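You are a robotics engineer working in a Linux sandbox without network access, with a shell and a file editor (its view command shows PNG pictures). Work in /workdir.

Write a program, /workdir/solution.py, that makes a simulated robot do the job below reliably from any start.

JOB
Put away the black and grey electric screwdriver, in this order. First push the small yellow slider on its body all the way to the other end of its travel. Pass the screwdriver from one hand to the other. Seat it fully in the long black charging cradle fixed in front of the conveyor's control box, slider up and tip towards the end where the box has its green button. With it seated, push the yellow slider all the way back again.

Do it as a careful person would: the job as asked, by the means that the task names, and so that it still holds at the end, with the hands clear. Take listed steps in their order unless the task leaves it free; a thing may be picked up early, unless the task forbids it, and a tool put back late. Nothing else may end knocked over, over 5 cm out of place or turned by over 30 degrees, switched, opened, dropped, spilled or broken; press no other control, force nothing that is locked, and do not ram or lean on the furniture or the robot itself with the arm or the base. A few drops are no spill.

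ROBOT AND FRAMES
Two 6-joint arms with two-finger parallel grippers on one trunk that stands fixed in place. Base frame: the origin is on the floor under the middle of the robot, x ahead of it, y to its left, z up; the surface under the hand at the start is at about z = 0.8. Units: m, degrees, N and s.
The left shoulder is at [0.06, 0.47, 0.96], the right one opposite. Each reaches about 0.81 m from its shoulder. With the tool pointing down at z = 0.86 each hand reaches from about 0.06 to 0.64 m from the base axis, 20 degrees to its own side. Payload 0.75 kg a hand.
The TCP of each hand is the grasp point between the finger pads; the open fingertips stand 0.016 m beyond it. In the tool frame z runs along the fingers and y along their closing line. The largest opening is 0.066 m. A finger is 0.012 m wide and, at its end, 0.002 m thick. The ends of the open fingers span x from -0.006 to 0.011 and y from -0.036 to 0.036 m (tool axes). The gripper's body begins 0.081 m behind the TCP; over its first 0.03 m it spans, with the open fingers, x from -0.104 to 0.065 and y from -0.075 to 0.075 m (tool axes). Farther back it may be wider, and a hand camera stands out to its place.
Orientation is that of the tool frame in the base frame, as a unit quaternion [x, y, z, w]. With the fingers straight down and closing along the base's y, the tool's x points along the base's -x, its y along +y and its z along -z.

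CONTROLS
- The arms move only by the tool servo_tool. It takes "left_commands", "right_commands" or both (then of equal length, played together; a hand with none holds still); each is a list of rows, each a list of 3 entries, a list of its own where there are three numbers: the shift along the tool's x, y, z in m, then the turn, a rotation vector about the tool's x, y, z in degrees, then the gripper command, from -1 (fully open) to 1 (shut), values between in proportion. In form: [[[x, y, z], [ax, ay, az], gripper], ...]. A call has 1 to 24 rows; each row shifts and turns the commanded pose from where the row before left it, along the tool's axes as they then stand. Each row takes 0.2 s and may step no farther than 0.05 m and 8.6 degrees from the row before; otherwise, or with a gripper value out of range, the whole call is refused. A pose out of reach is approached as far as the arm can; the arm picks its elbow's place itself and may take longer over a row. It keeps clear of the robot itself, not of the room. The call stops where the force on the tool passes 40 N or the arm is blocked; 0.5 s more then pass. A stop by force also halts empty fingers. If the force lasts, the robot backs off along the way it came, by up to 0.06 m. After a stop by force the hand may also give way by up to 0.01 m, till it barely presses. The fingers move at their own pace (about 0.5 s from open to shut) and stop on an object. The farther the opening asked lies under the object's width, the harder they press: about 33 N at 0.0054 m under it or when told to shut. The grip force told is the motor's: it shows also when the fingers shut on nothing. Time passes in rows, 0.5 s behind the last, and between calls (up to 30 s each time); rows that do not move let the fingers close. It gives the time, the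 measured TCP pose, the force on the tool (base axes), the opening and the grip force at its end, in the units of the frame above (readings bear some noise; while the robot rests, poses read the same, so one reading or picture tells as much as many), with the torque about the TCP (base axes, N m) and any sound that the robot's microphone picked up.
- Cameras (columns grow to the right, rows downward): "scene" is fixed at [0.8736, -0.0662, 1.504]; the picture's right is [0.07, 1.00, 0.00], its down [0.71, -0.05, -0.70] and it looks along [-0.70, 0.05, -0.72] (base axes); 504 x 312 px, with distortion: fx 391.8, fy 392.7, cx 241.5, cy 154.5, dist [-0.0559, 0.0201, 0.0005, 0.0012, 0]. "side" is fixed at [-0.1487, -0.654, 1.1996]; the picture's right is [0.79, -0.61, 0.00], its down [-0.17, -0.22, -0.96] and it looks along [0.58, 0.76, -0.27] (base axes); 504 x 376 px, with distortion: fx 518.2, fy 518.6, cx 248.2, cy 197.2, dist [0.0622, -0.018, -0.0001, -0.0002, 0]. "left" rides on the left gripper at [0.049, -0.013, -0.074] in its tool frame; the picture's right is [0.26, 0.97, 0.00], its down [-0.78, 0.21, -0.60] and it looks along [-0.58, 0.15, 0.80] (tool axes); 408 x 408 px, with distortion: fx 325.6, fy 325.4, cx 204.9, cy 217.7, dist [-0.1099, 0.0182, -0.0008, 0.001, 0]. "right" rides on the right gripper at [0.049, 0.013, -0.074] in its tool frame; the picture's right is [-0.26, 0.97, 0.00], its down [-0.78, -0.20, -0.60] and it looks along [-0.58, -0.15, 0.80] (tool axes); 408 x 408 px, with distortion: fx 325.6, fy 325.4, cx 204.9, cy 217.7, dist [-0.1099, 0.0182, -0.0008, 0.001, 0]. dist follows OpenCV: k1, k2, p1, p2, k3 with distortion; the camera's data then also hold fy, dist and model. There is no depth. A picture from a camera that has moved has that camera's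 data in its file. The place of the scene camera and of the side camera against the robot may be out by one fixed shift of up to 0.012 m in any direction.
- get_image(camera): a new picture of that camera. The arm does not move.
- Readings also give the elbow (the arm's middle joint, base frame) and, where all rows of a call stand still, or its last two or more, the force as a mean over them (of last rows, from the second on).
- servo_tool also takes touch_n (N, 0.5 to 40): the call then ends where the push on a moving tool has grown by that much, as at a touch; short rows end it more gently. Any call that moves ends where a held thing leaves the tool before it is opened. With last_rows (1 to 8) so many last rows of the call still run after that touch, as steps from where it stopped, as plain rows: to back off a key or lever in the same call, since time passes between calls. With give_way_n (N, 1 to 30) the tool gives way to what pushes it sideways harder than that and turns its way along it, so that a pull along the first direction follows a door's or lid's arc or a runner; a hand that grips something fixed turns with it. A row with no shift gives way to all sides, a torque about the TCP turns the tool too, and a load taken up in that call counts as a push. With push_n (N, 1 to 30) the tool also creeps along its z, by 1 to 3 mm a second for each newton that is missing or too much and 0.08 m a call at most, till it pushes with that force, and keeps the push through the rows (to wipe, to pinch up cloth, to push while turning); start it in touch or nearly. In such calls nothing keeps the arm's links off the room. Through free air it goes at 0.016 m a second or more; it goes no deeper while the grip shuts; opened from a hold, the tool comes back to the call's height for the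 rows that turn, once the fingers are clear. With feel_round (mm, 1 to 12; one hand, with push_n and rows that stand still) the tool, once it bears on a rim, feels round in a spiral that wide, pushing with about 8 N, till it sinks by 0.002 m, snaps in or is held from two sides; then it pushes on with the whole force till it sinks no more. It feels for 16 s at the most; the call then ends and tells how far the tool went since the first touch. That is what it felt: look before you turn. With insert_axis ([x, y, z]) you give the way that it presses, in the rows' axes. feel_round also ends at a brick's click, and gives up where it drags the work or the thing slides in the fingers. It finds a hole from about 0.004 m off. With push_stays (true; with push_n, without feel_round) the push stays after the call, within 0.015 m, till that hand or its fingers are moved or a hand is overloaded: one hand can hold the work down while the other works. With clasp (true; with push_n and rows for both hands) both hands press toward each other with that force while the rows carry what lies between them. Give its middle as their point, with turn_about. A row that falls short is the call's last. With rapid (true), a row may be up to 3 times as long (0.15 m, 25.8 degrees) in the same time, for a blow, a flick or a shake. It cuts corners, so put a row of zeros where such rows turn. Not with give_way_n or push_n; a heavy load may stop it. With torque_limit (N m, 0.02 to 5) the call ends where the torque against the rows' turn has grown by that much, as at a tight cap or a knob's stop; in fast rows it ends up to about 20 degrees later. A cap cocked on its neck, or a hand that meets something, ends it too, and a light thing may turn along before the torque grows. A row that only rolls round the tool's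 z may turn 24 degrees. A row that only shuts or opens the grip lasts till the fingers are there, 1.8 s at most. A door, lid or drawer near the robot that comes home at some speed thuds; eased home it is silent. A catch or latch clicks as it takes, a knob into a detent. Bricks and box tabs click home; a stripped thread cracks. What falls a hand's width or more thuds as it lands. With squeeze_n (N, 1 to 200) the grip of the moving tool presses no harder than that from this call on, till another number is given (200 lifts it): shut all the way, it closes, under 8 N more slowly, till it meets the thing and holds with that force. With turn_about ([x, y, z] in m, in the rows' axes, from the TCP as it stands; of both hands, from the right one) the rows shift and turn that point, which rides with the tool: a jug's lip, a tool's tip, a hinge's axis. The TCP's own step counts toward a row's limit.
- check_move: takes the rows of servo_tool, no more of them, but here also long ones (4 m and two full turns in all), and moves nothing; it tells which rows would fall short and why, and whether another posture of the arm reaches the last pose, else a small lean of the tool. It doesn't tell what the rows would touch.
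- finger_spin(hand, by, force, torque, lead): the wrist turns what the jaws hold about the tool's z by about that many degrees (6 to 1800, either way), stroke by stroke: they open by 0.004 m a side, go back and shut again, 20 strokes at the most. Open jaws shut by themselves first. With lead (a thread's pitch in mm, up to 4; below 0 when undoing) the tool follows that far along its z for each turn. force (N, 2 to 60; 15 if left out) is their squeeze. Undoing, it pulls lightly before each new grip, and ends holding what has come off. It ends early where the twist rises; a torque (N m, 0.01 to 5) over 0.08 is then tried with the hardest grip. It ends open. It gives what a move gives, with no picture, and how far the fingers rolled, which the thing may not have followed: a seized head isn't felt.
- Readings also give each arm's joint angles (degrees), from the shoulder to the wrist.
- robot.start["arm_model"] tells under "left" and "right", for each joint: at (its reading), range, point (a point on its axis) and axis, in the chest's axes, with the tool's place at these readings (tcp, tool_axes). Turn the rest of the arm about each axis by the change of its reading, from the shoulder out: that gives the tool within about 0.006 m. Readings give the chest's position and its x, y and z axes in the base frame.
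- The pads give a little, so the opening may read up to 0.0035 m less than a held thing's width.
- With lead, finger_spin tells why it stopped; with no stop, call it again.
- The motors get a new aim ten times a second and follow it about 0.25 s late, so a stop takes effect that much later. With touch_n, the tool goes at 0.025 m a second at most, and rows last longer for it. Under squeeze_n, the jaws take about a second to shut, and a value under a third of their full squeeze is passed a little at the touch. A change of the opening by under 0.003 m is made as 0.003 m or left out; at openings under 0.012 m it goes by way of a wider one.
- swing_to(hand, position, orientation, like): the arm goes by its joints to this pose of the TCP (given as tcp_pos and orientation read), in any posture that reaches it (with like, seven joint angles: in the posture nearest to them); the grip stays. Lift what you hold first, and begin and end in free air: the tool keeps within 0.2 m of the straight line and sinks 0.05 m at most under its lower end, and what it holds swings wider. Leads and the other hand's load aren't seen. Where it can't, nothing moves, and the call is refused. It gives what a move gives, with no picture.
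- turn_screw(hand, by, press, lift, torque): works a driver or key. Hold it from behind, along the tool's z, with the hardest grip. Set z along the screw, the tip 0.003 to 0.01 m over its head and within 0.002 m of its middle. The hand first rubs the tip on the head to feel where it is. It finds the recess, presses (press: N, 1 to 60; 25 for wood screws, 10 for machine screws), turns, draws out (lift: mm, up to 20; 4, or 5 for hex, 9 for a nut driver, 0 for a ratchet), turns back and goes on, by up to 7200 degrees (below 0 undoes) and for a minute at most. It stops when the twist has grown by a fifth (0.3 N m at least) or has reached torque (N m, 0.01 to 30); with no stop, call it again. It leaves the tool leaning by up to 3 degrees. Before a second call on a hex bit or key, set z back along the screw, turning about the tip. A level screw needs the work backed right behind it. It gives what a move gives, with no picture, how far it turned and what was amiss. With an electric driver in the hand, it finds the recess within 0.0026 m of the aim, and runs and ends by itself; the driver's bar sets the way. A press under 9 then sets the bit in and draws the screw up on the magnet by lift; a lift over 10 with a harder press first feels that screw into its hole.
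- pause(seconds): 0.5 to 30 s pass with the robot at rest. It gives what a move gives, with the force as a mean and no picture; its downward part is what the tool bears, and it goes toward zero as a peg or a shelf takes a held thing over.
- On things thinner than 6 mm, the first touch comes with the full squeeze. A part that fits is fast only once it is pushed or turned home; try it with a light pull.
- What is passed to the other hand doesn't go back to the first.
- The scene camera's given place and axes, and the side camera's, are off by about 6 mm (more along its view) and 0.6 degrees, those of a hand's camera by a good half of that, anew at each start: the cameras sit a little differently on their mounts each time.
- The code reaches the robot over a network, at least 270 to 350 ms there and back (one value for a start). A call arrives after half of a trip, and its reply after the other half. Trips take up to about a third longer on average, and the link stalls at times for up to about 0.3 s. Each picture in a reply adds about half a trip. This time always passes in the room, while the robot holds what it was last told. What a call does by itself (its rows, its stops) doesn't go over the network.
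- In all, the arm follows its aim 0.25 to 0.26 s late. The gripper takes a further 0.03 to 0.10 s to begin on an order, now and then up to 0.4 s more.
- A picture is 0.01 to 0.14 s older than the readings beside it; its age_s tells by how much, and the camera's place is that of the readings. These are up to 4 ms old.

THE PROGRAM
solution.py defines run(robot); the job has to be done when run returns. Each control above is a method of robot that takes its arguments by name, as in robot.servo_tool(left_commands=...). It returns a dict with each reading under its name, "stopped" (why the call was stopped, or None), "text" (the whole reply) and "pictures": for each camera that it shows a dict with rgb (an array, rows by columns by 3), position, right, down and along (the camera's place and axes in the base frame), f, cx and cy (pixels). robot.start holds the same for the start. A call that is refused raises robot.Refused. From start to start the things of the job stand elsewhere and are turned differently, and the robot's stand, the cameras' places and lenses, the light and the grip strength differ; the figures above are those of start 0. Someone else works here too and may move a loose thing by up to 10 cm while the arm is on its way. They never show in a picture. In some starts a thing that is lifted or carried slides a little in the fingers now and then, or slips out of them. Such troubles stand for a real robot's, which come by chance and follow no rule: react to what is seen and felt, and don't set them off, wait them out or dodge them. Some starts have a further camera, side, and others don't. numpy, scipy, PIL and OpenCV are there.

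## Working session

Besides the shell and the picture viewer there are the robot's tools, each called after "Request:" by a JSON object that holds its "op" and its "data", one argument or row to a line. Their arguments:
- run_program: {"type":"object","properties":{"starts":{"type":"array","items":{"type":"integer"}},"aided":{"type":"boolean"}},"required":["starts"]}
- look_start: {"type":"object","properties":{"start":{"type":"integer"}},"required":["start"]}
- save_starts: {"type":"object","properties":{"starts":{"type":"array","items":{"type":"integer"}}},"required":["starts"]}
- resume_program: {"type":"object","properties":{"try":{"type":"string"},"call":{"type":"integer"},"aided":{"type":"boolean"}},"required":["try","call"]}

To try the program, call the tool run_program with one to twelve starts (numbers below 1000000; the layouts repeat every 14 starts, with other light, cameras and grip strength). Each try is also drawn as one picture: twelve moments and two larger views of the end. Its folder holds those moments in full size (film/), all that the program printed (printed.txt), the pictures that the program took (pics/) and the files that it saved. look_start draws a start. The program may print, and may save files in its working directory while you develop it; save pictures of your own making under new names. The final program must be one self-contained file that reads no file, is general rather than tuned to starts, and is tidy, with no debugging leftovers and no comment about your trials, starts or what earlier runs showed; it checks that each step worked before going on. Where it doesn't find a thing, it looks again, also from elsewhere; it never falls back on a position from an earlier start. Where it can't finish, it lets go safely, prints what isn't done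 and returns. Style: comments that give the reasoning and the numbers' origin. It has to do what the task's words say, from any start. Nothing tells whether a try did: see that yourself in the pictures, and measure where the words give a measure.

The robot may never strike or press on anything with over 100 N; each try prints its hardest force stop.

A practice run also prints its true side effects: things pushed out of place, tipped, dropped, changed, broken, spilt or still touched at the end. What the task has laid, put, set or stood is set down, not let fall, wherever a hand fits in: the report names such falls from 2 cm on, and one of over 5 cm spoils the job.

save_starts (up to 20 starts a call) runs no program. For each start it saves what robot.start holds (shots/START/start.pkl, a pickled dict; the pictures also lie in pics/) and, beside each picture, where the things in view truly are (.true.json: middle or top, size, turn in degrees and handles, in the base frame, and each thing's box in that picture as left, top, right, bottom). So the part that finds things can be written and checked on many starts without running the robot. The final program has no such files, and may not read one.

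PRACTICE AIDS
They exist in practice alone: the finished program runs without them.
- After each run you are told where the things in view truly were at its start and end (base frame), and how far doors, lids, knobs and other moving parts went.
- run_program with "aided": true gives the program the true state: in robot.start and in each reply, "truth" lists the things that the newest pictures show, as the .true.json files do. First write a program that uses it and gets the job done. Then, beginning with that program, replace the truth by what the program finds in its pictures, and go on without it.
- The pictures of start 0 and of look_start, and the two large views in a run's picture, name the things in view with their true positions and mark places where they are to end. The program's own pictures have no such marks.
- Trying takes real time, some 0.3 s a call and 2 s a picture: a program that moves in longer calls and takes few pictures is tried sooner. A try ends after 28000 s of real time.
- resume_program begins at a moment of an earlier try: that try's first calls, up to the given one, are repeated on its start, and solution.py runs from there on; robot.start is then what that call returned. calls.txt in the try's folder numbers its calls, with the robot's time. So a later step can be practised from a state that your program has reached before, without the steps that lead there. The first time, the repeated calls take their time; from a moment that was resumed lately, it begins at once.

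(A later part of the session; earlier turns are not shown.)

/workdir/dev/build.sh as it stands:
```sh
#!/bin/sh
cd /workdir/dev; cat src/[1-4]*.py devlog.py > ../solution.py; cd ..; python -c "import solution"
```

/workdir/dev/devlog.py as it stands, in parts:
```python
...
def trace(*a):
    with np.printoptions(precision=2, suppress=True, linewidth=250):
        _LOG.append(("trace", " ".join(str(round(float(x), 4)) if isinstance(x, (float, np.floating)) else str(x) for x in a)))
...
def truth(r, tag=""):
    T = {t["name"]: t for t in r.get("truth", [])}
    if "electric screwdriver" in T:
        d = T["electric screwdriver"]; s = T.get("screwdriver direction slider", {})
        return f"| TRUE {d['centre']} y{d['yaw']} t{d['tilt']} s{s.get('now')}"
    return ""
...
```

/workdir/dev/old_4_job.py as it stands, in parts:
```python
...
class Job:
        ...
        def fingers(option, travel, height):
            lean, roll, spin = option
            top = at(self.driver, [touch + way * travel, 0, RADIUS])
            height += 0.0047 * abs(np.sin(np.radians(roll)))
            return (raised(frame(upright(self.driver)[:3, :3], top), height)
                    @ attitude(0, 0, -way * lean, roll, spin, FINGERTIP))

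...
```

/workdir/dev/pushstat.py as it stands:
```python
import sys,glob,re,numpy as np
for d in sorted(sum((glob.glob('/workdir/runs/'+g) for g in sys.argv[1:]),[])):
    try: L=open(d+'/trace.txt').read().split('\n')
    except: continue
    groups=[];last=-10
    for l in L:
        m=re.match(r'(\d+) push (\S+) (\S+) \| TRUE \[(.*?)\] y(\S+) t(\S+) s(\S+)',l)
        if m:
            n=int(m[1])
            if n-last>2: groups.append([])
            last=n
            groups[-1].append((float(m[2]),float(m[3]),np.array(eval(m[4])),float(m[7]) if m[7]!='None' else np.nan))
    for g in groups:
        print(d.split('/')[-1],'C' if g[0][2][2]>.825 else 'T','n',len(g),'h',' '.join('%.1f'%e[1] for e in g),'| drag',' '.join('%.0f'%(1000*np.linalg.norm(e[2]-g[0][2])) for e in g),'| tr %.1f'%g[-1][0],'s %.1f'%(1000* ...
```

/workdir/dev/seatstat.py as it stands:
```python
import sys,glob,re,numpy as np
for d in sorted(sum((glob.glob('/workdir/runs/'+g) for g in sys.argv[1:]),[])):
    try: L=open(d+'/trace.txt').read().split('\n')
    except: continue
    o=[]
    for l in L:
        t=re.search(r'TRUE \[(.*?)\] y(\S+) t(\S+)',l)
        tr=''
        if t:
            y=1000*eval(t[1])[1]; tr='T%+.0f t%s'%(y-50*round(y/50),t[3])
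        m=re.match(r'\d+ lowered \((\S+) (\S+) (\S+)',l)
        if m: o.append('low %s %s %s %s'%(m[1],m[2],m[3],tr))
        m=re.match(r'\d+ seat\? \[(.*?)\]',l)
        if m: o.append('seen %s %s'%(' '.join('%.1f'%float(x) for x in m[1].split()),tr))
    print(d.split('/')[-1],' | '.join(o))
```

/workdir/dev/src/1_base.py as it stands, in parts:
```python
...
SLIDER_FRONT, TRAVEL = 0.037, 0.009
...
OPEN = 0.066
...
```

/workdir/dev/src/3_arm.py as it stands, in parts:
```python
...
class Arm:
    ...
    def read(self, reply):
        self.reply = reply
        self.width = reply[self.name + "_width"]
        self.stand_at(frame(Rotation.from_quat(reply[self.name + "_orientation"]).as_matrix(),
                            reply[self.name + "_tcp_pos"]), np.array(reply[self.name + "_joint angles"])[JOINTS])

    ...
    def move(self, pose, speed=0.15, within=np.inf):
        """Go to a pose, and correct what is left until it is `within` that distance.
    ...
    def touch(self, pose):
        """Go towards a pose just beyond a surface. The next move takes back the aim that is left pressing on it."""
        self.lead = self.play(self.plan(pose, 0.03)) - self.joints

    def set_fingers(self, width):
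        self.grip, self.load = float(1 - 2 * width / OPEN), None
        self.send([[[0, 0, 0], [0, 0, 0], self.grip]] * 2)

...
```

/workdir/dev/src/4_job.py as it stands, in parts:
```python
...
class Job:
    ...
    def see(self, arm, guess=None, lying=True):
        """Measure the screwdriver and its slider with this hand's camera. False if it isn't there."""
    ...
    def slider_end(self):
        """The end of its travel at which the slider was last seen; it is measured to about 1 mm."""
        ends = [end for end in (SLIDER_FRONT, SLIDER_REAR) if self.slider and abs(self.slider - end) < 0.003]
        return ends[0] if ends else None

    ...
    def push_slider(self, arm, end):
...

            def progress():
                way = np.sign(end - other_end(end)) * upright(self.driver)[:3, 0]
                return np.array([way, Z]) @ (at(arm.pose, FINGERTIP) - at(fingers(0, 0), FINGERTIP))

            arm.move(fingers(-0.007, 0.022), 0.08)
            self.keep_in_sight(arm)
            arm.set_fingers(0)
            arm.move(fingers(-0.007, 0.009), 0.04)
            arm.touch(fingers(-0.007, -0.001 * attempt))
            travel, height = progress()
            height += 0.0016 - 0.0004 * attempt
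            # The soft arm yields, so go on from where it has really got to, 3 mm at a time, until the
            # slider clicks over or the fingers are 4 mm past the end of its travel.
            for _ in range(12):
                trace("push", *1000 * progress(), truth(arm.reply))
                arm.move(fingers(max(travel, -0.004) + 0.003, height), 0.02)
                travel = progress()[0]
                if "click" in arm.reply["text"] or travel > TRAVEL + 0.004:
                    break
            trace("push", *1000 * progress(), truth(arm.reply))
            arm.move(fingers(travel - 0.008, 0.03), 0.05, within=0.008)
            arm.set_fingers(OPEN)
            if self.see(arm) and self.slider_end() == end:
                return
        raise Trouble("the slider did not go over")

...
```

Request:
{"op": "run_program", "data": {
  "starts": [24,16,19,25,26,27],
  "aided": true
}}

```text
start 24: the program ran to its end; ended at 194 s after 96 calls; force stops 0; side effects: none; picture: runs/014_start24/film.png
truly, at the start (base frame, m): screwdriver direction slider middle [0.334, -0.016, 0.841], slid to 0.0 (shut 0.0, open 0.009); electric screwdriver middle [0.339, -0.053, 0.819], turned -82.0 degrees; charging cradle top [0.517, -0.1, 0.812], turned -90.0 degrees; screwdriver bit middle [0.321, 0.07, 0.819], turned to -0.0 degrees (shut 0.0, open 360.0); screwdriver chuck middle [0.325, 0.045, 0.819], slid to -0.0 (shut 0.0, open 0.003); belt direction switch middle [0.588, -0.197, 0.87], turned to 45.0 degrees (shut -45.0, open 45.0); red stop button middle [0.588, -0.145, 0.866], slid to -0.0 (shut 0.0, open 0.004); belt speed dial middle [0.588, -0.252, 0.87], turned to 0.0 degrees (shut -135.0, open 135.0); green start button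 middle [0.588, -0.098, 0.866], slid to -0.0 (shut 0.0, open 0.004); emergency stop button middle [0.615, -0.313, 0.884], slid to 0.0 (shut 0.0, open 0.006); main switch middle [0.642, -0.24, 0.87], turned to 90.0 degrees (shut 0.0, open 90.0); pan head screw middle [0.504, 0.031, 0.807], turned 137.0 degrees; pan head screw middle [0.515, 0.029, 0.807], turned 19.0 degrees; pan head screw middle [0.533, 0.021, 0.807], turned 168.0 degrees; steel screw dish middle [0.518, 0.035, 0.809], turned -90.0 degrees; pan head screw middle [0.508, 0.043, 0.807], turned -62.0 degrees
truly, at the end (base frame, m): screwdriver direction slider middle [0.517, -0.059, 0.853], slid to 0.0001 (shut 0.0, open 0.009); electric screwdriver middle [0.517, -0.096, 0.831], turned -90.0 degrees; charging cradle top [0.517, -0.1, 0.812], turned -90.0 degrees; belt speed dial middle [0.588, -0.252, 0.87], turned to 0.0 degrees (shut -135.0, open 135.0); emergency stop button middle [0.615, -0.313, 0.884], slid to 0.0 (shut 0.0, open 0.006); contact block slider middle [0.536, -0.56, 0.845], slid to 0.045 (shut 0.0, open 0.045); lid middle [0.628, -0.46, 0.943], turned -90.0 degrees; belt direction switch middle [0.588, -0.197, 0.87], turned to 45.0 degrees (shut -45.0, open 45.0); detergent bottle middle [0.628, -0.46, 0.874], turned -90.0 degrees; red stop button middle [0.588, -0.145, 0.866], slid to -0.0 (shut 0.0, open 0.004); main switch middle [0.642, -0.24, 0.87], turned to 90.0 degrees (shut 0.0, open 90.0); black test lead middle [0.539, -0.644, 0.866]; green start button middle [0.588, -0.098, 0.866], slid to -0.0 (shut 0.0, open 0.004); pan head screw middle [0.516, 0.055, 0.807], turned 9.0 degrees; pan head screw middle [0.508, 0.043, 0.807], turned -62.0 degrees; pan head screw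 middle [0.532, 0.053, 0.807], turned 61.0 degrees
truly, parts that move: screwdriver direction slider slides from 0 (shut) to 9 (open) mm: 0 at the start, 0 to 9 on the way, 0.1 at the end; screwdriver bit turns from 0 (shut) to 360 (open) degrees: -0 at the start, -0 to -0 on the way, 0 at the end; screwdriver chuck slides from 0 (shut) to 3 (open) mm: -0 at the start, -0 to -0 on the way, -0 at the end; belt direction switch turns from -45 (shut) to 45 (open) degrees: 45 at the start, 45 to 45 on the way, 45 at the end; red stop button slides from 0 (shut) to 4 (open) mm: -0 at the start, -0 to -0 on the way, -0 at the end; belt speed dial turns from -135 (shut) to 135 (open) degrees: 0 at the start, 0 to 0 on the way, 0 at the end; green start button slides from 0 (shut) to 4 (open) mm: -0 at the start, -0 to -0 on the way, -0 at the end; emergency stop button slides from 0 (shut) to 6 (open) mm: 0 at the start, 0 to 0 on the way, 0 at the end
Done.

start 16: the program ran to its end; ended at 200 s after 98 calls; force stops 0; side effects: none; picture: runs/014_start16/film.png
truly, at the start (base frame, m): screwdriver direction slider middle [0.351, 0.341, 0.841], slid to 0.0 (shut 0.0, open 0.009); electric screwdriver middle [0.362, 0.305, 0.819], turned -73.0 degrees; charging cradle top [0.517, -0.1, 0.812], turned -90.0 degrees; screwdriver chuck middle [0.334, 0.4, 0.819], slid to -0.0 (shut 0.0, open 0.003); screwdriver bit middle [0.327, 0.425, 0.819], turned to -0.0 degrees (shut 0.0, open 360.0); green start button middle [0.588, -0.098, 0.866], slid to -0.0 (shut 0.0, open 0.004); red stop button middle [0.588, -0.145, 0.866], slid to -0.0 (shut 0.0, open 0.004); pan head screw middle [0.591, 0.18, 0.807], turned 137.0 degrees; pan head screw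 middle [0.595, 0.192, 0.807], turned -62.0 degrees; belt direction switch middle [0.588, -0.197, 0.87], turned to 45.0 degrees (shut -45.0, open 45.0); steel screw dish middle [0.605, 0.184, 0.809], turned -90.0 degrees; pan head screw middle [0.605, 0.191, 0.807], turned 155.0 degrees; pan head screw middle [0.615, 0.18, 0.807], turned 142.0 degrees; pan head screw middle [0.603, 0.204, 0.807], turned 9.0 degrees; pan head screw middle [0.616, 0.192, 0.807], turned -68.0 degrees; belt speed dial middle [0.588, -0.252, 0.87], turned to 0.0 degrees (shut -135.0, open 135.0)
truly, at the end (base frame, m): screwdriver direction slider middle [0.518, -0.061, 0.853], slid to 0.0001 (shut 0.0, open 0.009); electric screwdriver middle [0.518, -0.098, 0.831], turned -90.0 degrees; charging cradle top [0.517, -0.1, 0.812], turned -90.0 degrees; belt speed dial middle [0.588, -0.252, 0.87], turned to 0.0 degrees (shut -135.0, open 135.0); emergency stop button middle [0.615, -0.313, 0.884], slid to 0.0 (shut 0.0, open 0.006); contact block slider middle [0.536, -0.56, 0.845], slid to 0.045 (shut 0.0, open 0.045); lid middle [0.628, -0.46, 0.943], turned -90.0 degrees; belt direction switch middle [0.588, -0.197, 0.87], turned to 45.0 degrees (shut -45.0, open 45.0); detergent bottle middle [0.628, -0.46, 0.874], turned -90.0 degrees; red stop button middle [0.588, -0.145, 0.866], slid to -0.0 (shut 0.0, open 0.004); main switch middle [0.642, -0.24, 0.87], turned to 90.0 degrees (shut 0.0, open 90.0); pan head screw middle [0.595, 0.192, 0.807], turned -62.0 degrees; black test lead middle [0.539, -0.644, 0.866]; pan head screw middle [0.603, 0.204, 0.807], turned 9.0 degrees; pan head screw middle [0.605, 0.191, 0.807], turned 155.0 degrees; steel screw dish middle [0.605, 0.184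, 0.809], turned -90.0 degrees
truly, parts that move: screwdriver direction slider slides from 0 (shut) to 9 (open) mm: 0 at the start, 0 to 9 on the way, 0.1 at the end; screwdriver chuck slides from 0 (shut) to 3 (open) mm: -0 at the start, -0 to -0 on the way, -0 at the end; screwdriver bit turns from 0 (shut) to 360 (open) degrees: -0 at the start, -0 to -0 on the way, 0 at the end; green start button slides from 0 (shut) to 4 (open) mm: -0 at the start, -0 to -0 on the way, -0 at the end; red stop button slides from 0 (shut) to 4 (open) mm: -0 at the start, -0 to -0 on the way, -0 at the end; belt direction switch turns from -45 (shut) to 45 (open) degrees: 45 at the start, 45 to 45 on the way, 45 at the end; belt speed dial turns from -135 (shut) to 135 (open) degrees: 0 at the start, 0 to 0 on the way, 0 at the end; scan button slides from 0 (shut) to 2 (open) mm: -0 at the start, -0 to -0 on the way, -0 at the end
Done.

start 19: the program ran to its end; ended at 193 s after 94 calls; force stops 0; side effects: none; picture: runs/014_start19/film.png
truly, at the start (base frame, m): screwdriver direction slider middle [0.306, -0.078, 0.841], slid to 0.0 (shut 0.0, open 0.009); electric screwdriver middle [0.317, -0.114, 0.819], turned -72.0 degrees; charging cradle top [0.567, -0.15, 0.812], turned -90.0 degrees; screwdriver bit middle [0.279, 0.005, 0.819], turned to -0.0 degrees (shut 0.0, open 360.0); screwdriver chuck middle [0.287, -0.019, 0.819], slid to -0.0 (shut 0.0, open 0.003); pan head screw middle [0.528, -0.019, 0.807], turned 137.0 degrees; pan head screw middle [0.531, -0.007, 0.807], turned -62.0 degrees; pan head screw middle [0.54, 0.006, 0.807], turned 9.0 degrees; pan head screw middle [0.542, -0.008, 0.807], turned 155.0 degrees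; pan head screw middle [0.539, -0.021, 0.807], turned 19.0 degrees; steel screw dish middle [0.542, -0.015, 0.809], turned -90.0 degrees; pan head screw middle [0.553, -0.007, 0.807], turned -68.0 degrees; pan head screw middle [0.556, 0.003, 0.807], turned 61.0 degrees; pan head screw middle [0.552, -0.019, 0.807], turned 142.0 degrees; pan head screw middle [0.557, -0.029, 0.807], turned 168.0 degrees; pan head screw middle [0.563, -0.02, 0.807], turned 111.0 degrees
truly, at the end (base frame, m): screwdriver direction slider middle [0.568, -0.11, 0.853], slid to 0.0001 (shut 0.0, open 0.009); electric screwdriver middle [0.567, -0.147, 0.831], turned -90.0 degrees; charging cradle top [0.567, -0.15, 0.812], turned -90.0 degrees; belt speed dial middle [0.638, -0.302, 0.87], turned to 0.0 degrees (shut -135.0, open 135.0); belt direction switch middle [0.638, -0.247, 0.87], turned to 45.0 degrees (shut -45.0, open 45.0); emergency stop button middle [0.665, -0.363, 0.884], slid to 0.0 (shut 0.0, open 0.006); red stop button middle [0.638, -0.195, 0.866], slid to -0.0 (shut 0.0, open 0.004); contact block slider middle [0.586, -0.61, 0.845], slid to 0.045 (shut 0.0, open 0.045); main switch middle [0.692, -0.29, 0.87], turned to 90.0 degrees (shut 0.0, open 90.0); green start button middle [0.638, -0.148, 0.866], slid to -0.0 (shut 0.0, open 0.004); yellow code scanner middle [0.585, 0.61, 0.813], turned -90.0 degrees; scan button middle [0.585, 0.622, 0.826], slid to -0.0 (shut 0.0, open 0.002); detergent bottle middle [0.678, -0.51, 0.874], turned -90.0 degrees; screwdriver chuck middle [0.568, -0.047, 0.831], slid to -0.0 (shut 0.0, open 0.003)
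truly, parts that move: screwdriver direction slider slides from 0 (shut) to 9 (open) mm: 0 at the start, 0 to 9 on the way, 0.1 at the end; screwdriver bit turns from 0 (shut) to 360 (open) degrees: -0 at the start, -0 to -0 on the way, 0 at the end; screwdriver chuck slides from 0 (shut) to 3 (open) mm: -0 at the start, -0 to -0 on the way, -0 at the end; belt speed dial turns from -135 (shut) to 135 (open) degrees: 0 at the start, 0 to 0 on the way, 0 at the end; emergency stop button slides from 0 (shut) to 6 (open) mm: 0 at the start, 0 to 0 on the way, 0 at the end; belt direction switch turns from -45 (shut) to 45 (open) degrees: 45 at the start, 45 to 45 on the way, 45 at the end; red stop button slides from 0 (shut) to 4 (open) mm: -0 at the start, -0 to -0 on the way, -0 at the end; main switch turns from 0 (shut) to 90 (open) degrees: 90 at the start, 90 to 90 on the way, 90 at the end
Done.

start 25: the program ran to its end; ended at 188 s after 90 calls; force stops 0; side effects: none; picture: runs/014_start25/film.png
truly, at the start (base frame, m): screwdriver direction slider middle [0.339, 0.331, 0.841], slid to 0.0 (shut 0.0, open 0.009); electric screwdriver middle [0.376, 0.331, 0.819], turned 0.0 degrees; charging cradle top [0.567, -0.1, 0.812], turned -90.0 degrees; screwdriver chuck middle [0.277, 0.33, 0.819], slid to -0.0 (shut 0.0, open 0.003); screwdriver bit middle [0.252, 0.33, 0.819], turned to -0.0 degrees (shut 0.0, open 360.0); green start button middle [0.638, -0.098, 0.866], slid to -0.0 (shut 0.0, open 0.004); red stop button middle [0.638, -0.145, 0.866], slid to -0.0 (shut 0.0, open 0.004); belt direction switch middle [0.638, -0.197, 0.87], turned to 45.0 degrees (shut -45.0, open 45.0); pan head screw middle [0.641, 0.2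, 0.807], turned 137.0 degrees; steel screw dish middle [0.655, 0.204, 0.809], turned -90.0 degrees
truly, at the end (base frame, m): screwdriver direction slider middle [0.568, -0.064, 0.853], slid to 0.0001 (shut 0.0, open 0.009); electric screwdriver middle [0.568, -0.101, 0.831], turned -90.0 degrees; charging cradle top [0.567, -0.1, 0.812], turned -90.0 degrees; belt speed dial middle [0.638, -0.252, 0.87], turned to 0.0 degrees (shut -135.0, open 135.0); contact block slider middle [0.586, -0.56, 0.845], slid to 0.045 (shut 0.0, open 0.045); emergency stop button middle [0.665, -0.313, 0.884], slid to 0.0 (shut 0.0, open 0.006); lid middle [0.678, -0.46, 0.943], turned -90.0 degrees; belt direction switch middle [0.638, -0.197, 0.87], turned to 45.0 degrees (shut -45.0, open 45.0); detergent bottle middle [0.678, -0.46, 0.874], turned -90.0 degrees; red stop button middle [0.638, -0.145, 0.866], slid to -0.0 (shut 0.0, open 0.004); pan head screw middle [0.641, 0.2, 0.807], turned 137.0 degrees; black test lead middle [0.589, -0.644, 0.866]; main switch middle [0.692, -0.24, 0.87], turned to 90.0 degrees (shut 0.0, open 90.0); steel screw dish middle [0.655, 0.204, 0.809], turned -90.0 degrees; green start button middle [0.638, -0.098, 0.866], slid to -0.0 (shut 0.0, open 0.004)
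truly, parts that move: screwdriver direction slider slides from 0 (shut) to 9 (open) mm: 0 at the start, 0 to 9 on the way, 0.1 at the end; screwdriver chuck slides from 0 (shut) to 3 (open) mm: -0 at the start, -0 to -0 on the way, -0 at the end; screwdriver bit turns from 0 (shut) to 360 (open) degrees: -0 at the start, -0 to -0 on the way, -0 at the end; green start button slides from 0 (shut) to 4 (open) mm: -0 at the start, -0 to -0 on the way, -0 at the end; red stop button slides from 0 (shut) to 4 (open) mm: -0 at the start, -0 to -0 on the way, -0 at the end; belt direction switch turns from -45 (shut) to 45 (open) degrees: 45 at the start, 45 to 45 on the way, 45 at the end; belt speed dial turns from -135 (shut) to 135 (open) degrees: 0 at the start, 0 to 0 on the way, 0 at the end; main switch turns from 0 (shut) to 90 (open) degrees: 90 at the start, 90 to 90 on the way, 90 at the end
Done.

start 26: the program ran to its end; ended at 190 s after 96 calls; force stops 0; side effects: none; picture: runs/014_start26/film.png
truly, at the start (base frame, m): screwdriver direction slider middle [0.375, 0.064, 0.841], slid to 0.0 (shut 0.0, open 0.009); electric screwdriver middle [0.368, 0.028, 0.819], turned -102.0 degrees; charging cradle top [0.517, -0.05, 0.812], turned -90.0 degrees; screwdriver chuck middle [0.389, 0.125, 0.819], slid to -0.0 (shut 0.0, open 0.003); screwdriver bit middle [0.394, 0.15, 0.819], turned to 0.0 degrees (shut 0.0, open 360.0); pan head screw middle [0.494, 0.081, 0.807], turned 137.0 degrees; pan head screw middle [0.498, 0.093, 0.807], turned -62.0 degrees; pan head screw middle [0.506, 0.105, 0.807], turned 9.0 degrees; pan head screw middle [0.508, 0.092, 0.807], turned 155.0 degrees; pan head screw middle [0.505,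 0.079, 0.807], turned 19.0 degrees; steel screw dish middle [0.508, 0.085, 0.809], turned -90.0 degrees; pan head screw middle [0.518, 0.081, 0.807], turned 142.0 degrees; pan head screw middle [0.523, 0.071, 0.807], turned 168.0 degrees; pan head screw middle [0.529, 0.08, 0.807], turned 111.0 degrees; green start button middle [0.588, -0.048, 0.866], slid to -0.0 (shut 0.0, open 0.004); red stop button middle [0.588, -0.095, 0.866], slid to -0.0 (shut 0.0, open 0.004)
truly, at the end (base frame, m): screwdriver direction slider middle [0.518, -0.015, 0.853], slid to 0.0001 (shut 0.0, open 0.009); electric screwdriver middle [0.518, -0.052, 0.831], turned -90.0 degrees; charging cradle top [0.517, -0.05, 0.812], turned -90.0 degrees; contact block slider middle [0.536, -0.51, 0.845], slid to 0.045 (shut 0.0, open 0.045); lid middle [0.628, -0.41, 0.943], turned -90.0 degrees; emergency stop button middle [0.615, -0.263, 0.884], slid to 0.0 (shut 0.0, open 0.006); belt speed dial middle [0.588, -0.202, 0.87], turned to 0.0 degrees (shut -135.0, open 135.0); detergent bottle middle [0.628, -0.41, 0.874], turned -90.0 degrees; black test lead middle [0.539, -0.594, 0.866]; belt direction switch middle [0.588, -0.147, 0.87], turned to 45.0 degrees (shut -45.0, open 45.0); test supply switch middle [0.48, -0.695, 0.884], turned to -45.0 degrees (shut -45.0, open 45.0); steel screw dish middle [0.508, 0.085, 0.809], turned -90.0 degrees; screwdriver bit middle [0.519, 0.072, 0.831], turned to 0.0 degrees (shut 0.0, open 360.0); main switch middle [0.642, -0.19, 0.87], turned to 90.0 degrees (shut 0.0, open 90.0); red stop button middle [0.588, -0.095, 0.866], slid to -0.0 (shut 0.0, open 0.004); sponge tub middle [0.626, -0.54, 0.82], turned -90.0 degrees
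truly, parts that move: screwdriver direction slider slides from 0 (shut) to 9 (open) mm: 0 at the start, 0 to 9 on the way, 0.1 at the end; screwdriver chuck slides from 0 (shut) to 3 (open) mm: -0 at the start, -0 to -0 on the way, -0 at the end; screwdriver bit turns from 0 (shut) to 360 (open) degrees: 0 at the start, 0 to 0 on the way, 0 at the end; green start button slides from 0 (shut) to 4 (open) mm: -0 at the start, -0 to -0 on the way, -0 at the end; red stop button slides from 0 (shut) to 4 (open) mm: -0 at the start, -0 to -0 on the way, -0 at the end; belt direction switch turns from -45 (shut) to 45 (open) degrees: 45 at the start, 45 to 45 on the way, 45 at the end; belt speed dial turns from -135 (shut) to 135 (open) degrees: 0 at the start, 0 to 0 on the way, 0 at the end; emergency stop button slides from 0 (shut) to 6 (open) mm: 0 at the start, 0 to 0 on the way, 0 at the end
Done.

start 27: the program ran to its end; ended at 192 s after 94 calls; force stops 0; side effects: none; picture: runs/014_start27/film.png
truly, at the start (base frame, m): screwdriver direction slider middle [0.416, 0.013, 0.841], slid to 0.0 (shut 0.0, open 0.009); electric screwdriver middle [0.43, -0.021, 0.819], turned -68.0 degrees; charging cradle top [0.567, -0.15, 0.812], turned -90.0 degrees; screwdriver bit middle [0.383, 0.094, 0.819], turned to 0.0 degrees (shut 0.0, open 360.0); screwdriver chuck middle [0.392, 0.07, 0.819], slid to -0.0 (shut 0.0, open 0.003); green start button middle [0.638, -0.148, 0.866], slid to -0.0 (shut 0.0, open 0.004); red stop button middle [0.638, -0.195, 0.866], slid to -0.0 (shut 0.0, open 0.004); belt direction switch middle [0.638, -0.247, 0.87], turned to 45.0 degrees (shut -45.0, open 45.0); belt speed dial middle [0.638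, -0.302, 0.87], turned to 0.0 degrees (shut -135.0, open 135.0); steel screw dish middle [0.655, -0.05, 0.809], turned -90.0 degrees
truly, at the end (base frame, m): screwdriver direction slider middle [0.568, -0.114, 0.853], slid to 0.0001 (shut 0.0, open 0.009); electric screwdriver middle [0.569, -0.151, 0.831], turned -90.0 degrees; charging cradle top [0.567, -0.15, 0.812], turned -90.0 degrees; belt speed dial middle [0.638, -0.302, 0.87], turned to 0.0 degrees (shut -135.0, open 135.0); belt direction switch middle [0.638, -0.247, 0.87], turned to 45.0 degrees (shut -45.0, open 45.0); emergency stop button middle [0.665, -0.363, 0.884], slid to 0.0 (shut 0.0, open 0.006); red stop button middle [0.638, -0.195, 0.866], slid to -0.0 (shut 0.0, open 0.004); lid middle [0.678, -0.51, 0.943], turned -90.0 degrees; contact block slider middle [0.586, -0.61, 0.845], slid to 0.045 (shut 0.0, open 0.045); green start button middle [0.638, -0.148, 0.866], slid to -0.0 (shut 0.0, open 0.004); main switch middle [0.692, -0.29, 0.87], turned to 90.0 degrees (shut 0.0, open 90.0); yellow code scanner middle [0.585, 0.61, 0.813], turned -90.0 degrees; detergent bottle middle [0.678, -0.51, 0.874], turned -90.0 degrees; screwdriver chuck middle [0.569, -0.052, 0.831], slid to -0.0 (shut 0.0, open 0.003)
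truly, parts that move: screwdriver direction slider slides from 0 (shut) to 9 (open) mm: 0 at the start, 0 to 9 on the way, 0.1 at the end; screwdriver bit turns from 0 (shut) to 360 (open) degrees: 0 at the start, 0 to 0 on the way, -0 at the end; screwdriver chuck slides from 0 (shut) to 3 (open) mm: -0 at the start, -0 to -0 on the way, -0 at the end; green start button slides from 0 (shut) to 4 (open) mm: -0 at the start, -0 to -0 on the way, -0 at the end; red stop button slides from 0 (shut) to 4 (open) mm: -0 at the start, -0 to -0 on the way, -0 at the end; belt direction switch turns from -45 (shut) to 45 (open) degrees: 45 at the start, 45 to 45 on the way, 45 at the end; belt speed dial turns from -135 (shut) to 135 (open) degrees: 0 at the start, 0 to 0 on the way, 0 at the end; main switch turns from 0 (shut) to 90 (open) degrees: 90 at the start, 90 to 90 on the way, 90 at the end
Done.
```

```bash
cd /workdir/dev; python pushstat.py '014_*'; python seatstat.py '014_*'
```

```text
014_start16 T n 5 h 5.0 5.6 6.5 6.9 6.8 | drag 0 0 0 1 1 | tr 8.4 s 8.9
014_start16 C n 5 h 2.7 3.5 3.9 3.3 5.4 | drag 0 0 0 0 0 | tr 7.7 s 0.1
014_start19 T n 6 h 4.4 5.4 6.4 5.2 5.7 6.5 | drag 0 0 0 1 1 1 | tr 10.4 s 8.9
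014_start19 C n 7 h 2.3 3.7 3.4 3.4 3.7 3.1 3.2 | drag 0 1 0 2 4 4 4 | tr 12.4 s 0.1
014_start24 T n 5 h 4.5 5.8 6.6 6.0 6.2 | drag 0 0 0 0 0 | tr 7.9 s 8.9
014_start24 C n 6 h 3.0 3.6 4.1 4.2 4.2 3.8 | drag 0 0 0 2 4 4 | tr 9.9 s 0.1
014_start25 T n 4 h 1.4 3.3 2.5 2.8 | drag 0 0 0 0 | tr 4.7 s 8.9
014_start25 C n 5 h 2.5 2.8 2.7 2.4 3.1 | drag 0 0 0 0 0 | tr 6.6 s 0.1
014_start26 T n 8 h 5.7 7.0 7.8 6.7 6.6 8.6 6.8 7.1 | drag 0 0 0 2 3 8 8 8 | tr 16.8 s 8.9
014_start26 C n 6 h 1.0 2.0 2.5 1.3 3.7 3.0 | drag 0 0 0 0 1 1 | tr 9.1 s 0.1
014_start27 T n 7 h 5.1 5.5 6.2 6.6 6.4 6.7 6.5 | drag 0 0 0 1 3 3 3 | tr 12.3 s 8.9
014_start27 C n 5 h 1.8 4.8 2.8 2.7 3.5 | drag 0 0 0 0 0 | tr 7.4 s 0.1
014_start16 low 3.7 2.9 -1.6 T+2 t3 | seen 2.9 -1.3 -5.2 T+2 t3 | seen 3.5 -1.1 -5.5 T+2 t0
014_start19 low 0.3 -1.8 -1.0 T-1 t0 | seen -0.2 0.3 -5.0 T-1 t0 | seen 3.8 0.3 -4.2 T+3 t0
014_start24 low 1.2 -0.2 -0.4 T+0 t1 | seen 1.1 -0.8 -4.5 T+0 t0 | seen 4.8 -0.4 -4.3 T+4 t0
014_start25 low 0.5 -0.8 0.1 T-1 t1 | seen -1.5 -2.4 -2.2 T-1 t0 | seen -0.6 -2.5 -3.0 T-1 t0
014_start26 low -0.4 -0.6 0.4 T-3 t2 | seen -1.9 -1.7 -3.9 T-3 t0 | seen -1.4 -1.7 -3.4 T-2 t0
014_start27 low 3.0 -0.1 -0.2 T-1 t2 | seen 0.5 -1.6 -4.6 T-1 t2 | seen 0.8 -1.6 -5.0 T-1 t1
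```

```bash
cd /workdir/dev; python - <<'EOF'
p='src/4_job.py'; s=open(p).read()
a=s.index('            arm.move(fingers(-0.007, 0.009), 0.04)'); b=s.index('            arm.set_fingers(OPEN)\n            if self.see(arm) and self.slider_end() == end')
s=s[:a]+'''            start = 0.006
            arm.move(fingers(start, 0.015), 0.04, within=0.002)
            arm.touch(fingers(start, 0.003))
            travel, height = progress()
            height -= 0.003
            for _ in range(12):
                trace("push", *1000 * progress(), truth(arm.reply))
                arm.move(fingers(travel + 0.003, height), 0.02)
                travel, height = progress()
                if "click" in arm.reply["text"] or travel > start + TRAVEL + 0.005:
                    break
            trace("push", *1000 * progress(), truth(arm.reply))
            arm.move(fingers(travel, 0.03), 0.05, within=0.008)
'''+s[b:]
open(p,'w').write(s)
EOF
./build.sh
```

```text
(no output)
```

Request:
{"op": "run_program", "data": {
  "starts": [24,16,19,26,27],
  "aided": true
}}

```text
start 24: the program ran to its end; ended at 200 s after 102 calls; force stops 0; side effects: none; picture: runs/015_start24/film.png
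truly, at the start (base frame, m): screwdriver direction slider middle [0.334, -0.016, 0.841], slid to 0.0 (shut 0.0, open 0.009); electric screwdriver middle [0.339, -0.053, 0.819], turned -82.0 degrees; charging cradle top [0.517, -0.1, 0.812], turned -90.0 degrees; screwdriver bit middle [0.321, 0.07, 0.819], turned to -0.0 degrees (shut 0.0, open 360.0); screwdriver chuck middle [0.325, 0.045, 0.819], slid to -0.0 (shut 0.0, open 0.003); belt direction switch middle [0.588, -0.197, 0.87], turned to 45.0 degrees (shut -45.0, open 45.0); red stop button middle [0.588, -0.145, 0.866], slid to -0.0 (shut 0.0, open 0.004); belt speed dial middle [0.588, -0.252, 0.87], turned to 0.0 degrees (shut -135.0, open 135.0); green start button middle [0.588, -0.098, 0.866], slid to -0.0 (shut 0.0, open 0.004); emergency stop button middle [0.615, -0.313, 0.884], slid to 0.0 (shut 0.0, open 0.006); main switch middle [0.642, -0.24, 0.87], turned to 90.0 degrees (shut 0.0, open 90.0); pan head screw middle [0.504, 0.031, 0.807], turned 137.0 degrees; pan head screw middle [0.515, 0.029, 0.807], turned 19.0 degrees; pan head screw middle [0.533, 0.021, 0.807], turned 168.0 degrees; steel screw dish middle [0.518, 0.035, 0.809], turned -90.0 degrees; pan head screw middle [0.508, 0.043, 0.807], turned -62.0 degrees
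truly, at the end (base frame, m): screwdriver direction slider middle [0.518, -0.063, 0.853], slid to 0.0 (shut 0.0, open 0.009); electric screwdriver middle [0.518, -0.1, 0.831], turned -90.0 degrees; charging cradle top [0.517, -0.1, 0.812], turned -90.0 degrees; belt speed dial middle [0.588, -0.252, 0.87], turned to 0.0 degrees (shut -135.0, open 135.0); emergency stop button middle [0.615, -0.313, 0.884], slid to 0.0 (shut 0.0, open 0.006); contact block slider middle [0.536, -0.56, 0.845], slid to 0.045 (shut 0.0, open 0.045); lid middle [0.628, -0.46, 0.943], turned -90.0 degrees; belt direction switch middle [0.588, -0.197, 0.87], turned to 45.0 degrees (shut -45.0, open 45.0); detergent bottle middle [0.628, -0.46, 0.874], turned -90.0 degrees; red stop button middle [0.588, -0.145, 0.866], slid to -0.0 (shut 0.0, open 0.004); main switch middle [0.642, -0.24, 0.87], turned to 90.0 degrees (shut 0.0, open 90.0); black test lead middle [0.539, -0.644, 0.866]; green start button middle [0.588, -0.098, 0.866], slid to -0.0 (shut 0.0, open 0.004); pan head screw middle [0.516, 0.055, 0.807], turned 9.0 degrees; pan head screw middle [0.508, 0.043, 0.807], turned -62.0 degrees; pan head screw middle [0.532, 0.053, 0.807], turned 61.0 degrees
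truly, parts that move: screwdriver direction slider slides from 0 (shut) to 9 (open) mm: 0 at the start, 0 to 9 on the way, 0 at the end; screwdriver bit turns from 0 (shut) to 360 (open) degrees: -0 at the start, -0 to -0 on the way, 0 at the end; screwdriver chuck slides from 0 (shut) to 3 (open) mm: -0 at the start, -0 to -0 on the way, -0 at the end; belt direction switch turns from -45 (shut) to 45 (open) degrees: 45 at the start, 45 to 45 on the way, 45 at the end; red stop button slides from 0 (shut) to 4 (open) mm: -0 at the start, -0 to -0 on the way, -0 at the end; belt speed dial turns from -135 (shut) to 135 (open) degrees: 0 at the start, 0 to 0 on the way, 0 at the end; green start button slides from 0 (shut) to 4 (open) mm: -0 at the start, -0 to -0 on the way, -0 at the end; emergency stop button slides from 0 (shut) to 6 (open) mm: 0 at the start, 0 to 0 on the way, 0 at the end
Done.

start 16: the program ran to its end; ended at 191 s after 94 calls; force stops 0; side effects: none; picture: runs/015_start16/film.png
truly, at the start (base frame, m): screwdriver direction slider middle [0.351, 0.341, 0.841], slid to 0.0 (shut 0.0, open 0.009); electric screwdriver middle [0.362, 0.305, 0.819], turned -73.0 degrees; charging cradle top [0.517, -0.1, 0.812], turned -90.0 degrees; screwdriver chuck middle [0.334, 0.4, 0.819], slid to -0.0 (shut 0.0, open 0.003); screwdriver bit middle [0.327, 0.425, 0.819], turned to -0.0 degrees (shut 0.0, open 360.0); green start button middle [0.588, -0.098, 0.866], slid to -0.0 (shut 0.0, open 0.004); red stop button middle [0.588, -0.145, 0.866], slid to -0.0 (shut 0.0, open 0.004); pan head screw middle [0.591, 0.18, 0.807], turned 137.0 degrees; pan head screw middle [0.595, 0.192, 0.807], turned -62.0 degrees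; belt direction switch middle [0.588, -0.197, 0.87], turned to 45.0 degrees (shut -45.0, open 45.0); steel screw dish middle [0.605, 0.184, 0.809], turned -90.0 degrees; pan head screw middle [0.605, 0.191, 0.807], turned 155.0 degrees; pan head screw middle [0.615, 0.18, 0.807], turned 142.0 degrees; pan head screw middle [0.603, 0.204, 0.807], turned 9.0 degrees; pan head screw middle [0.616, 0.192, 0.807], turned -68.0 degrees; belt speed dial middle [0.588, -0.252, 0.87], turned to 0.0 degrees (shut -135.0, open 135.0)
truly, at the end (base frame, m): screwdriver direction slider middle [0.518, -0.062, 0.853], slid to 0.0001 (shut 0.0, open 0.009); electric screwdriver middle [0.518, -0.099, 0.831], turned -90.0 degrees; charging cradle top [0.517, -0.1, 0.812], turned -90.0 degrees; belt speed dial middle [0.588, -0.252, 0.87], turned to 0.0 degrees (shut -135.0, open 135.0); emergency stop button middle [0.615, -0.313, 0.884], slid to 0.0 (shut 0.0, open 0.006); contact block slider middle [0.536, -0.56, 0.845], slid to 0.045 (shut 0.0, open 0.045); lid middle [0.628, -0.46, 0.943], turned -90.0 degrees; belt direction switch middle [0.588, -0.197, 0.87], turned to 45.0 degrees (shut -45.0, open 45.0); detergent bottle middle [0.628, -0.46, 0.874], turned -90.0 degrees; red stop button middle [0.588, -0.145, 0.866], slid to -0.0 (shut 0.0, open 0.004); main switch middle [0.642, -0.24, 0.87], turned to 90.0 degrees (shut 0.0, open 90.0); pan head screw middle [0.595, 0.192, 0.807], turned -62.0 degrees; pan head screw middle [0.603, 0.204, 0.807], turned 9.0 degrees; black test lead middle [0.539, -0.644, 0.866]; pan head screw middle [0.605, 0.191, 0.807], turned 155.0 degrees; steel screw dish middle [0.605, 0.184, 0.809], turned -90.0 degrees
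truly, parts that move: screwdriver direction slider slides from 0 (shut) to 9 (open) mm: 0 at the start, 0 to 9 on the way, 0.1 at the end; screwdriver chuck slides from 0 (shut) to 3 (open) mm: -0 at the start, -0 to -0 on the way, -0 at the end; screwdriver bit turns from 0 (shut) to 360 (open) degrees: -0 at the start, -0 to -0 on the way, -0 at the end; green start button slides from 0 (shut) to 4 (open) mm: -0 at the start, -0 to -0 on the way, -0 at the end; red stop button slides from 0 (shut) to 4 (open) mm: -0 at the start, -0 to -0 on the way, -0 at the end; belt direction switch turns from -45 (shut) to 45 (open) degrees: 45 at the start, 45 to 45 on the way, 45 at the end; belt speed dial turns from -135 (shut) to 135 (open) degrees: 0 at the start, 0 to 0 on the way, 0 at the end; scan button slides from 0 (shut) to 2 (open) mm: -0 at the start, -0 to -0 on the way, -0 at the end
Done.

start 19: the program ran to its end; ended at 309 s after 160 calls; force stops 0; side effects: none; picture: runs/015_start19/film.png
truly, at the start (base frame, m): screwdriver direction slider middle [0.306, -0.078, 0.841], slid to 0.0 (shut 0.0, open 0.009); electric screwdriver middle [0.317, -0.114, 0.819], turned -72.0 degrees; charging cradle top [0.567, -0.15, 0.812], turned -90.0 degrees; screwdriver bit middle [0.279, 0.005, 0.819], turned to -0.0 degrees (shut 0.0, open 360.0); screwdriver chuck middle [0.287, -0.019, 0.819], slid to -0.0 (shut 0.0, open 0.003); pan head screw middle [0.528, -0.019, 0.807], turned 137.0 degrees; pan head screw middle [0.531, -0.007, 0.807], turned -62.0 degrees; pan head screw middle [0.54, 0.006, 0.807], turned 9.0 degrees; pan head screw middle [0.542, -0.008, 0.807], turned 155.0 degrees; pan head screw middle [0.539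, -0.021, 0.807], turned 19.0 degrees; steel screw dish middle [0.542, -0.015, 0.809], turned -90.0 degrees; pan head screw middle [0.553, -0.007, 0.807], turned -68.0 degrees; pan head screw middle [0.556, 0.003, 0.807], turned 61.0 degrees; pan head screw middle [0.552, -0.019, 0.807], turned 142.0 degrees; pan head screw middle [0.557, -0.029, 0.807], turned 168.0 degrees; pan head screw middle [0.563, -0.02, 0.807], turned 111.0 degrees
truly, at the end (base frame, m): screwdriver direction slider middle [0.568, -0.113, 0.853], slid to 0.0 (shut 0.0, open 0.009); electric screwdriver middle [0.568, -0.15, 0.831], turned -90.0 degrees; charging cradle top [0.567, -0.15, 0.812], turned -90.0 degrees; belt speed dial middle [0.638, -0.302, 0.87], turned to 0.0 degrees (shut -135.0, open 135.0); belt direction switch middle [0.638, -0.247, 0.87], turned to 45.0 degrees (shut -45.0, open 45.0); emergency stop button middle [0.665, -0.363, 0.884], slid to 0.0 (shut 0.0, open 0.006); red stop button middle [0.638, -0.195, 0.866], slid to -0.0 (shut 0.0, open 0.004); contact block slider middle [0.586, -0.61, 0.845], slid to 0.045 (shut 0.0, open 0.045); main switch middle [0.692, -0.29, 0.87], turned to 90.0 degrees (shut 0.0, open 90.0); green start button middle [0.638, -0.148, 0.866], slid to -0.0 (shut 0.0, open 0.004); detergent bottle middle [0.678, -0.51, 0.874], turned -90.0 degrees; yellow code scanner middle [0.585, 0.61, 0.813], turned -90.0 degrees; scan button middle [0.585, 0.622, 0.826], slid to -0.0 (shut 0.0, open 0.002); screwdriver chuck middle [0.568, -0.051, 0.831], slid to -0.0 (shut 0.0, open 0.003)
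truly, parts that move: screwdriver direction slider slides from 0 (shut) to 9 (open) mm: 0 at the start, 0 to 9 on the way, 0 at the end; screwdriver bit turns from 0 (shut) to 360 (open) degrees: -0 at the start, -0 to -0 on the way, 0 at the end; screwdriver chuck slides from 0 (shut) to 3 (open) mm: -0 at the start, -0 to -0 on the way, -0 at the end; belt speed dial turns from -135 (shut) to 135 (open) degrees: 0 at the start, 0 to 0 on the way, 0 at the end; emergency stop button slides from 0 (shut) to 6 (open) mm: 0 at the start, 0 to 0 on the way, 0 at the end; belt direction switch turns from -45 (shut) to 45 (open) degrees: 45 at the start, 45 to 45 on the way, 45 at the end; red stop button slides from 0 (shut) to 4 (open) mm: -0 at the start, -0 to -0 on the way, -0 at the end; main switch turns from 0 (shut) to 90 (open) degrees: 90 at the start, 90 to 90 on the way, 90 at the end
Done.

start 26: the program ran to its end; ended at 212 s after 105 calls; force stops 0; side effects: none; picture: runs/015_start26/film.png
truly, at the start (base frame, m): screwdriver direction slider middle [0.375, 0.064, 0.841], slid to 0.0 (shut 0.0, open 0.009); electric screwdriver middle [0.368, 0.028, 0.819], turned -102.0 degrees; charging cradle top [0.517, -0.05, 0.812], turned -90.0 degrees; screwdriver chuck middle [0.389, 0.125, 0.819], slid to -0.0 (shut 0.0, open 0.003); screwdriver bit middle [0.394, 0.15, 0.819], turned to 0.0 degrees (shut 0.0, open 360.0); pan head screw middle [0.494, 0.081, 0.807], turned 137.0 degrees; pan head screw middle [0.498, 0.093, 0.807], turned -62.0 degrees; pan head screw middle [0.506, 0.105, 0.807], turned 9.0 degrees; pan head screw middle [0.508, 0.092, 0.807], turned 155.0 degrees; pan head screw middle [0.505, 0.079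, 0.807], turned 19.0 degrees; steel screw dish middle [0.508, 0.085, 0.809], turned -90.0 degrees; pan head screw middle [0.518, 0.081, 0.807], turned 142.0 degrees; pan head screw middle [0.523, 0.071, 0.807], turned 168.0 degrees; pan head screw middle [0.529, 0.08, 0.807], turned 111.0 degrees; green start button middle [0.588, -0.048, 0.866], slid to -0.0 (shut 0.0, open 0.004); red stop button middle [0.588, -0.095, 0.866], slid to -0.0 (shut 0.0, open 0.004)
truly, at the end (base frame, m): screwdriver direction slider middle [0.518, -0.015, 0.853], slid to 0.0 (shut 0.0, open 0.009); electric screwdriver middle [0.518, -0.052, 0.831], turned -90.0 degrees; charging cradle top [0.517, -0.05, 0.812], turned -90.0 degrees; contact block slider middle [0.536, -0.51, 0.845], slid to 0.045 (shut 0.0, open 0.045); lid middle [0.628, -0.41, 0.943], turned -90.0 degrees; emergency stop button middle [0.615, -0.263, 0.884], slid to 0.0 (shut 0.0, open 0.006); belt speed dial middle [0.588, -0.202, 0.87], turned to 0.0 degrees (shut -135.0, open 135.0); detergent bottle middle [0.628, -0.41, 0.874], turned -90.0 degrees; black test lead middle [0.539, -0.594, 0.866]; belt direction switch middle [0.588, -0.147, 0.87], turned to 45.0 degrees (shut -45.0, open 45.0); steel screw dish middle [0.508, 0.085, 0.809], turned -90.0 degrees; test supply switch middle [0.48, -0.695, 0.884], turned to -45.0 degrees (shut -45.0, open 45.0); screwdriver bit middle [0.518, 0.072, 0.831], turned to -0.0 degrees (shut 0.0, open 360.0); main switch middle [0.642, -0.19, 0.87], turned to 90.0 degrees (shut 0.0, open 90.0); red stop button middle [0.588, -0.095, 0.866], slid to -0.0 (shut 0.0, open 0.004); sponge tub middle [0.626, -0.54, 0.82], turned -90.0 degrees
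truly, parts that move: screwdriver direction slider slides from 0 (shut) to 9 (open) mm: 0 at the start, 0 to 9 on the way, 0 at the end; screwdriver chuck slides from 0 (shut) to 3 (open) mm: -0 at the start, -0 to -0 on the way, -0 at the end; screwdriver bit turns from 0 (shut) to 360 (open) degrees: 0 at the start, 0 to 0 on the way, -0 at the end; green start button slides from 0 (shut) to 4 (open) mm: -0 at the start, -0 to -0 on the way, -0 at the end; red stop button slides from 0 (shut) to 4 (open) mm: -0 at the start, -0 to -0 on the way, -0 at the end; belt direction switch turns from -45 (shut) to 45 (open) degrees: 45 at the start, 45 to 45 on the way, 45 at the end; belt speed dial turns from -135 (shut) to 135 (open) degrees: 0 at the start, 0 to 0 on the way, 0 at the end; emergency stop button slides from 0 (shut) to 6 (open) mm: 0 at the start, 0 to 0 on the way, 0 at the end
Done.

start 27: the program ran to its end; ended at 185 s after 90 calls; force stops 0; side effects: none; picture: runs/015_start27/film.png
truly, at the start (base frame, m): screwdriver direction slider middle [0.416, 0.013, 0.841], slid to 0.0 (shut 0.0, open 0.009); electric screwdriver middle [0.43, -0.021, 0.819], turned -68.0 degrees; charging cradle top [0.567, -0.15, 0.812], turned -90.0 degrees; screwdriver bit middle [0.383, 0.094, 0.819], turned to 0.0 degrees (shut 0.0, open 360.0); screwdriver chuck middle [0.392, 0.07, 0.819], slid to -0.0 (shut 0.0, open 0.003); green start button middle [0.638, -0.148, 0.866], slid to -0.0 (shut 0.0, open 0.004); red stop button middle [0.638, -0.195, 0.866], slid to -0.0 (shut 0.0, open 0.004); belt direction switch middle [0.638, -0.247, 0.87], turned to 45.0 degrees (shut -45.0, open 45.0); belt speed dial middle [0.638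, -0.302, 0.87], turned to 0.0 degrees (shut -135.0, open 135.0); steel screw dish middle [0.655, -0.05, 0.809], turned -90.0 degrees
truly, at the end (base frame, m): screwdriver direction slider middle [0.568, -0.115, 0.853], slid to 0.0 (shut 0.0, open 0.009); electric screwdriver middle [0.569, -0.152, 0.831], turned -90.0 degrees; charging cradle top [0.567, -0.15, 0.812], turned -90.0 degrees; belt speed dial middle [0.638, -0.302, 0.87], turned to 0.0 degrees (shut -135.0, open 135.0); belt direction switch middle [0.638, -0.247, 0.87], turned to 45.0 degrees (shut -45.0, open 45.0); emergency stop button middle [0.665, -0.363, 0.884], slid to 0.0 (shut 0.0, open 0.006); red stop button middle [0.638, -0.195, 0.866], slid to -0.0 (shut 0.0, open 0.004); contact block slider middle [0.586, -0.61, 0.845], slid to 0.045 (shut 0.0, open 0.045); green start button middle [0.638, -0.148, 0.866], slid to -0.0 (shut 0.0, open 0.004); main switch middle [0.692, -0.29, 0.87], turned to 90.0 degrees (shut 0.0, open 90.0); yellow code scanner middle [0.585, 0.61, 0.813], turned -90.0 degrees; detergent bottle middle [0.678, -0.51, 0.874], turned -90.0 degrees; screwdriver chuck middle [0.569, -0.053, 0.831], slid to -0.0 (shut 0.0, open 0.003)
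truly, parts that move: screwdriver direction slider slides from 0 (shut) to 9 (open) mm: 0 at the start, 0 to 9 on the way, 0 at the end; screwdriver bit turns from 0 (shut) to 360 (open) degrees: 0 at the start, 0 to 0 on the way, -0 at the end; screwdriver chuck slides from 0 (shut) to 3 (open) mm: -0 at the start, -0 to -0 on the way, -0 at the end; green start button slides from 0 (shut) to 4 (open) mm: -0 at the start, -0 to -0 on the way, -0 at the end; red stop button slides from 0 (shut) to 4 (open) mm: -0 at the start, -0 to -0 on the way, -0 at the end; belt direction switch turns from -45 (shut) to 45 (open) degrees: 45 at the start, 45 to 45 on the way, 45 at the end; belt speed dial turns from -135 (shut) to 135 (open) degrees: 0 at the start, 0 to 0 on the way, 0 at the end; main switch turns from 0 (shut) to 90 (open) degrees: 90 at the start, 90 to 90 on the way, 90 at the end
Done.
```

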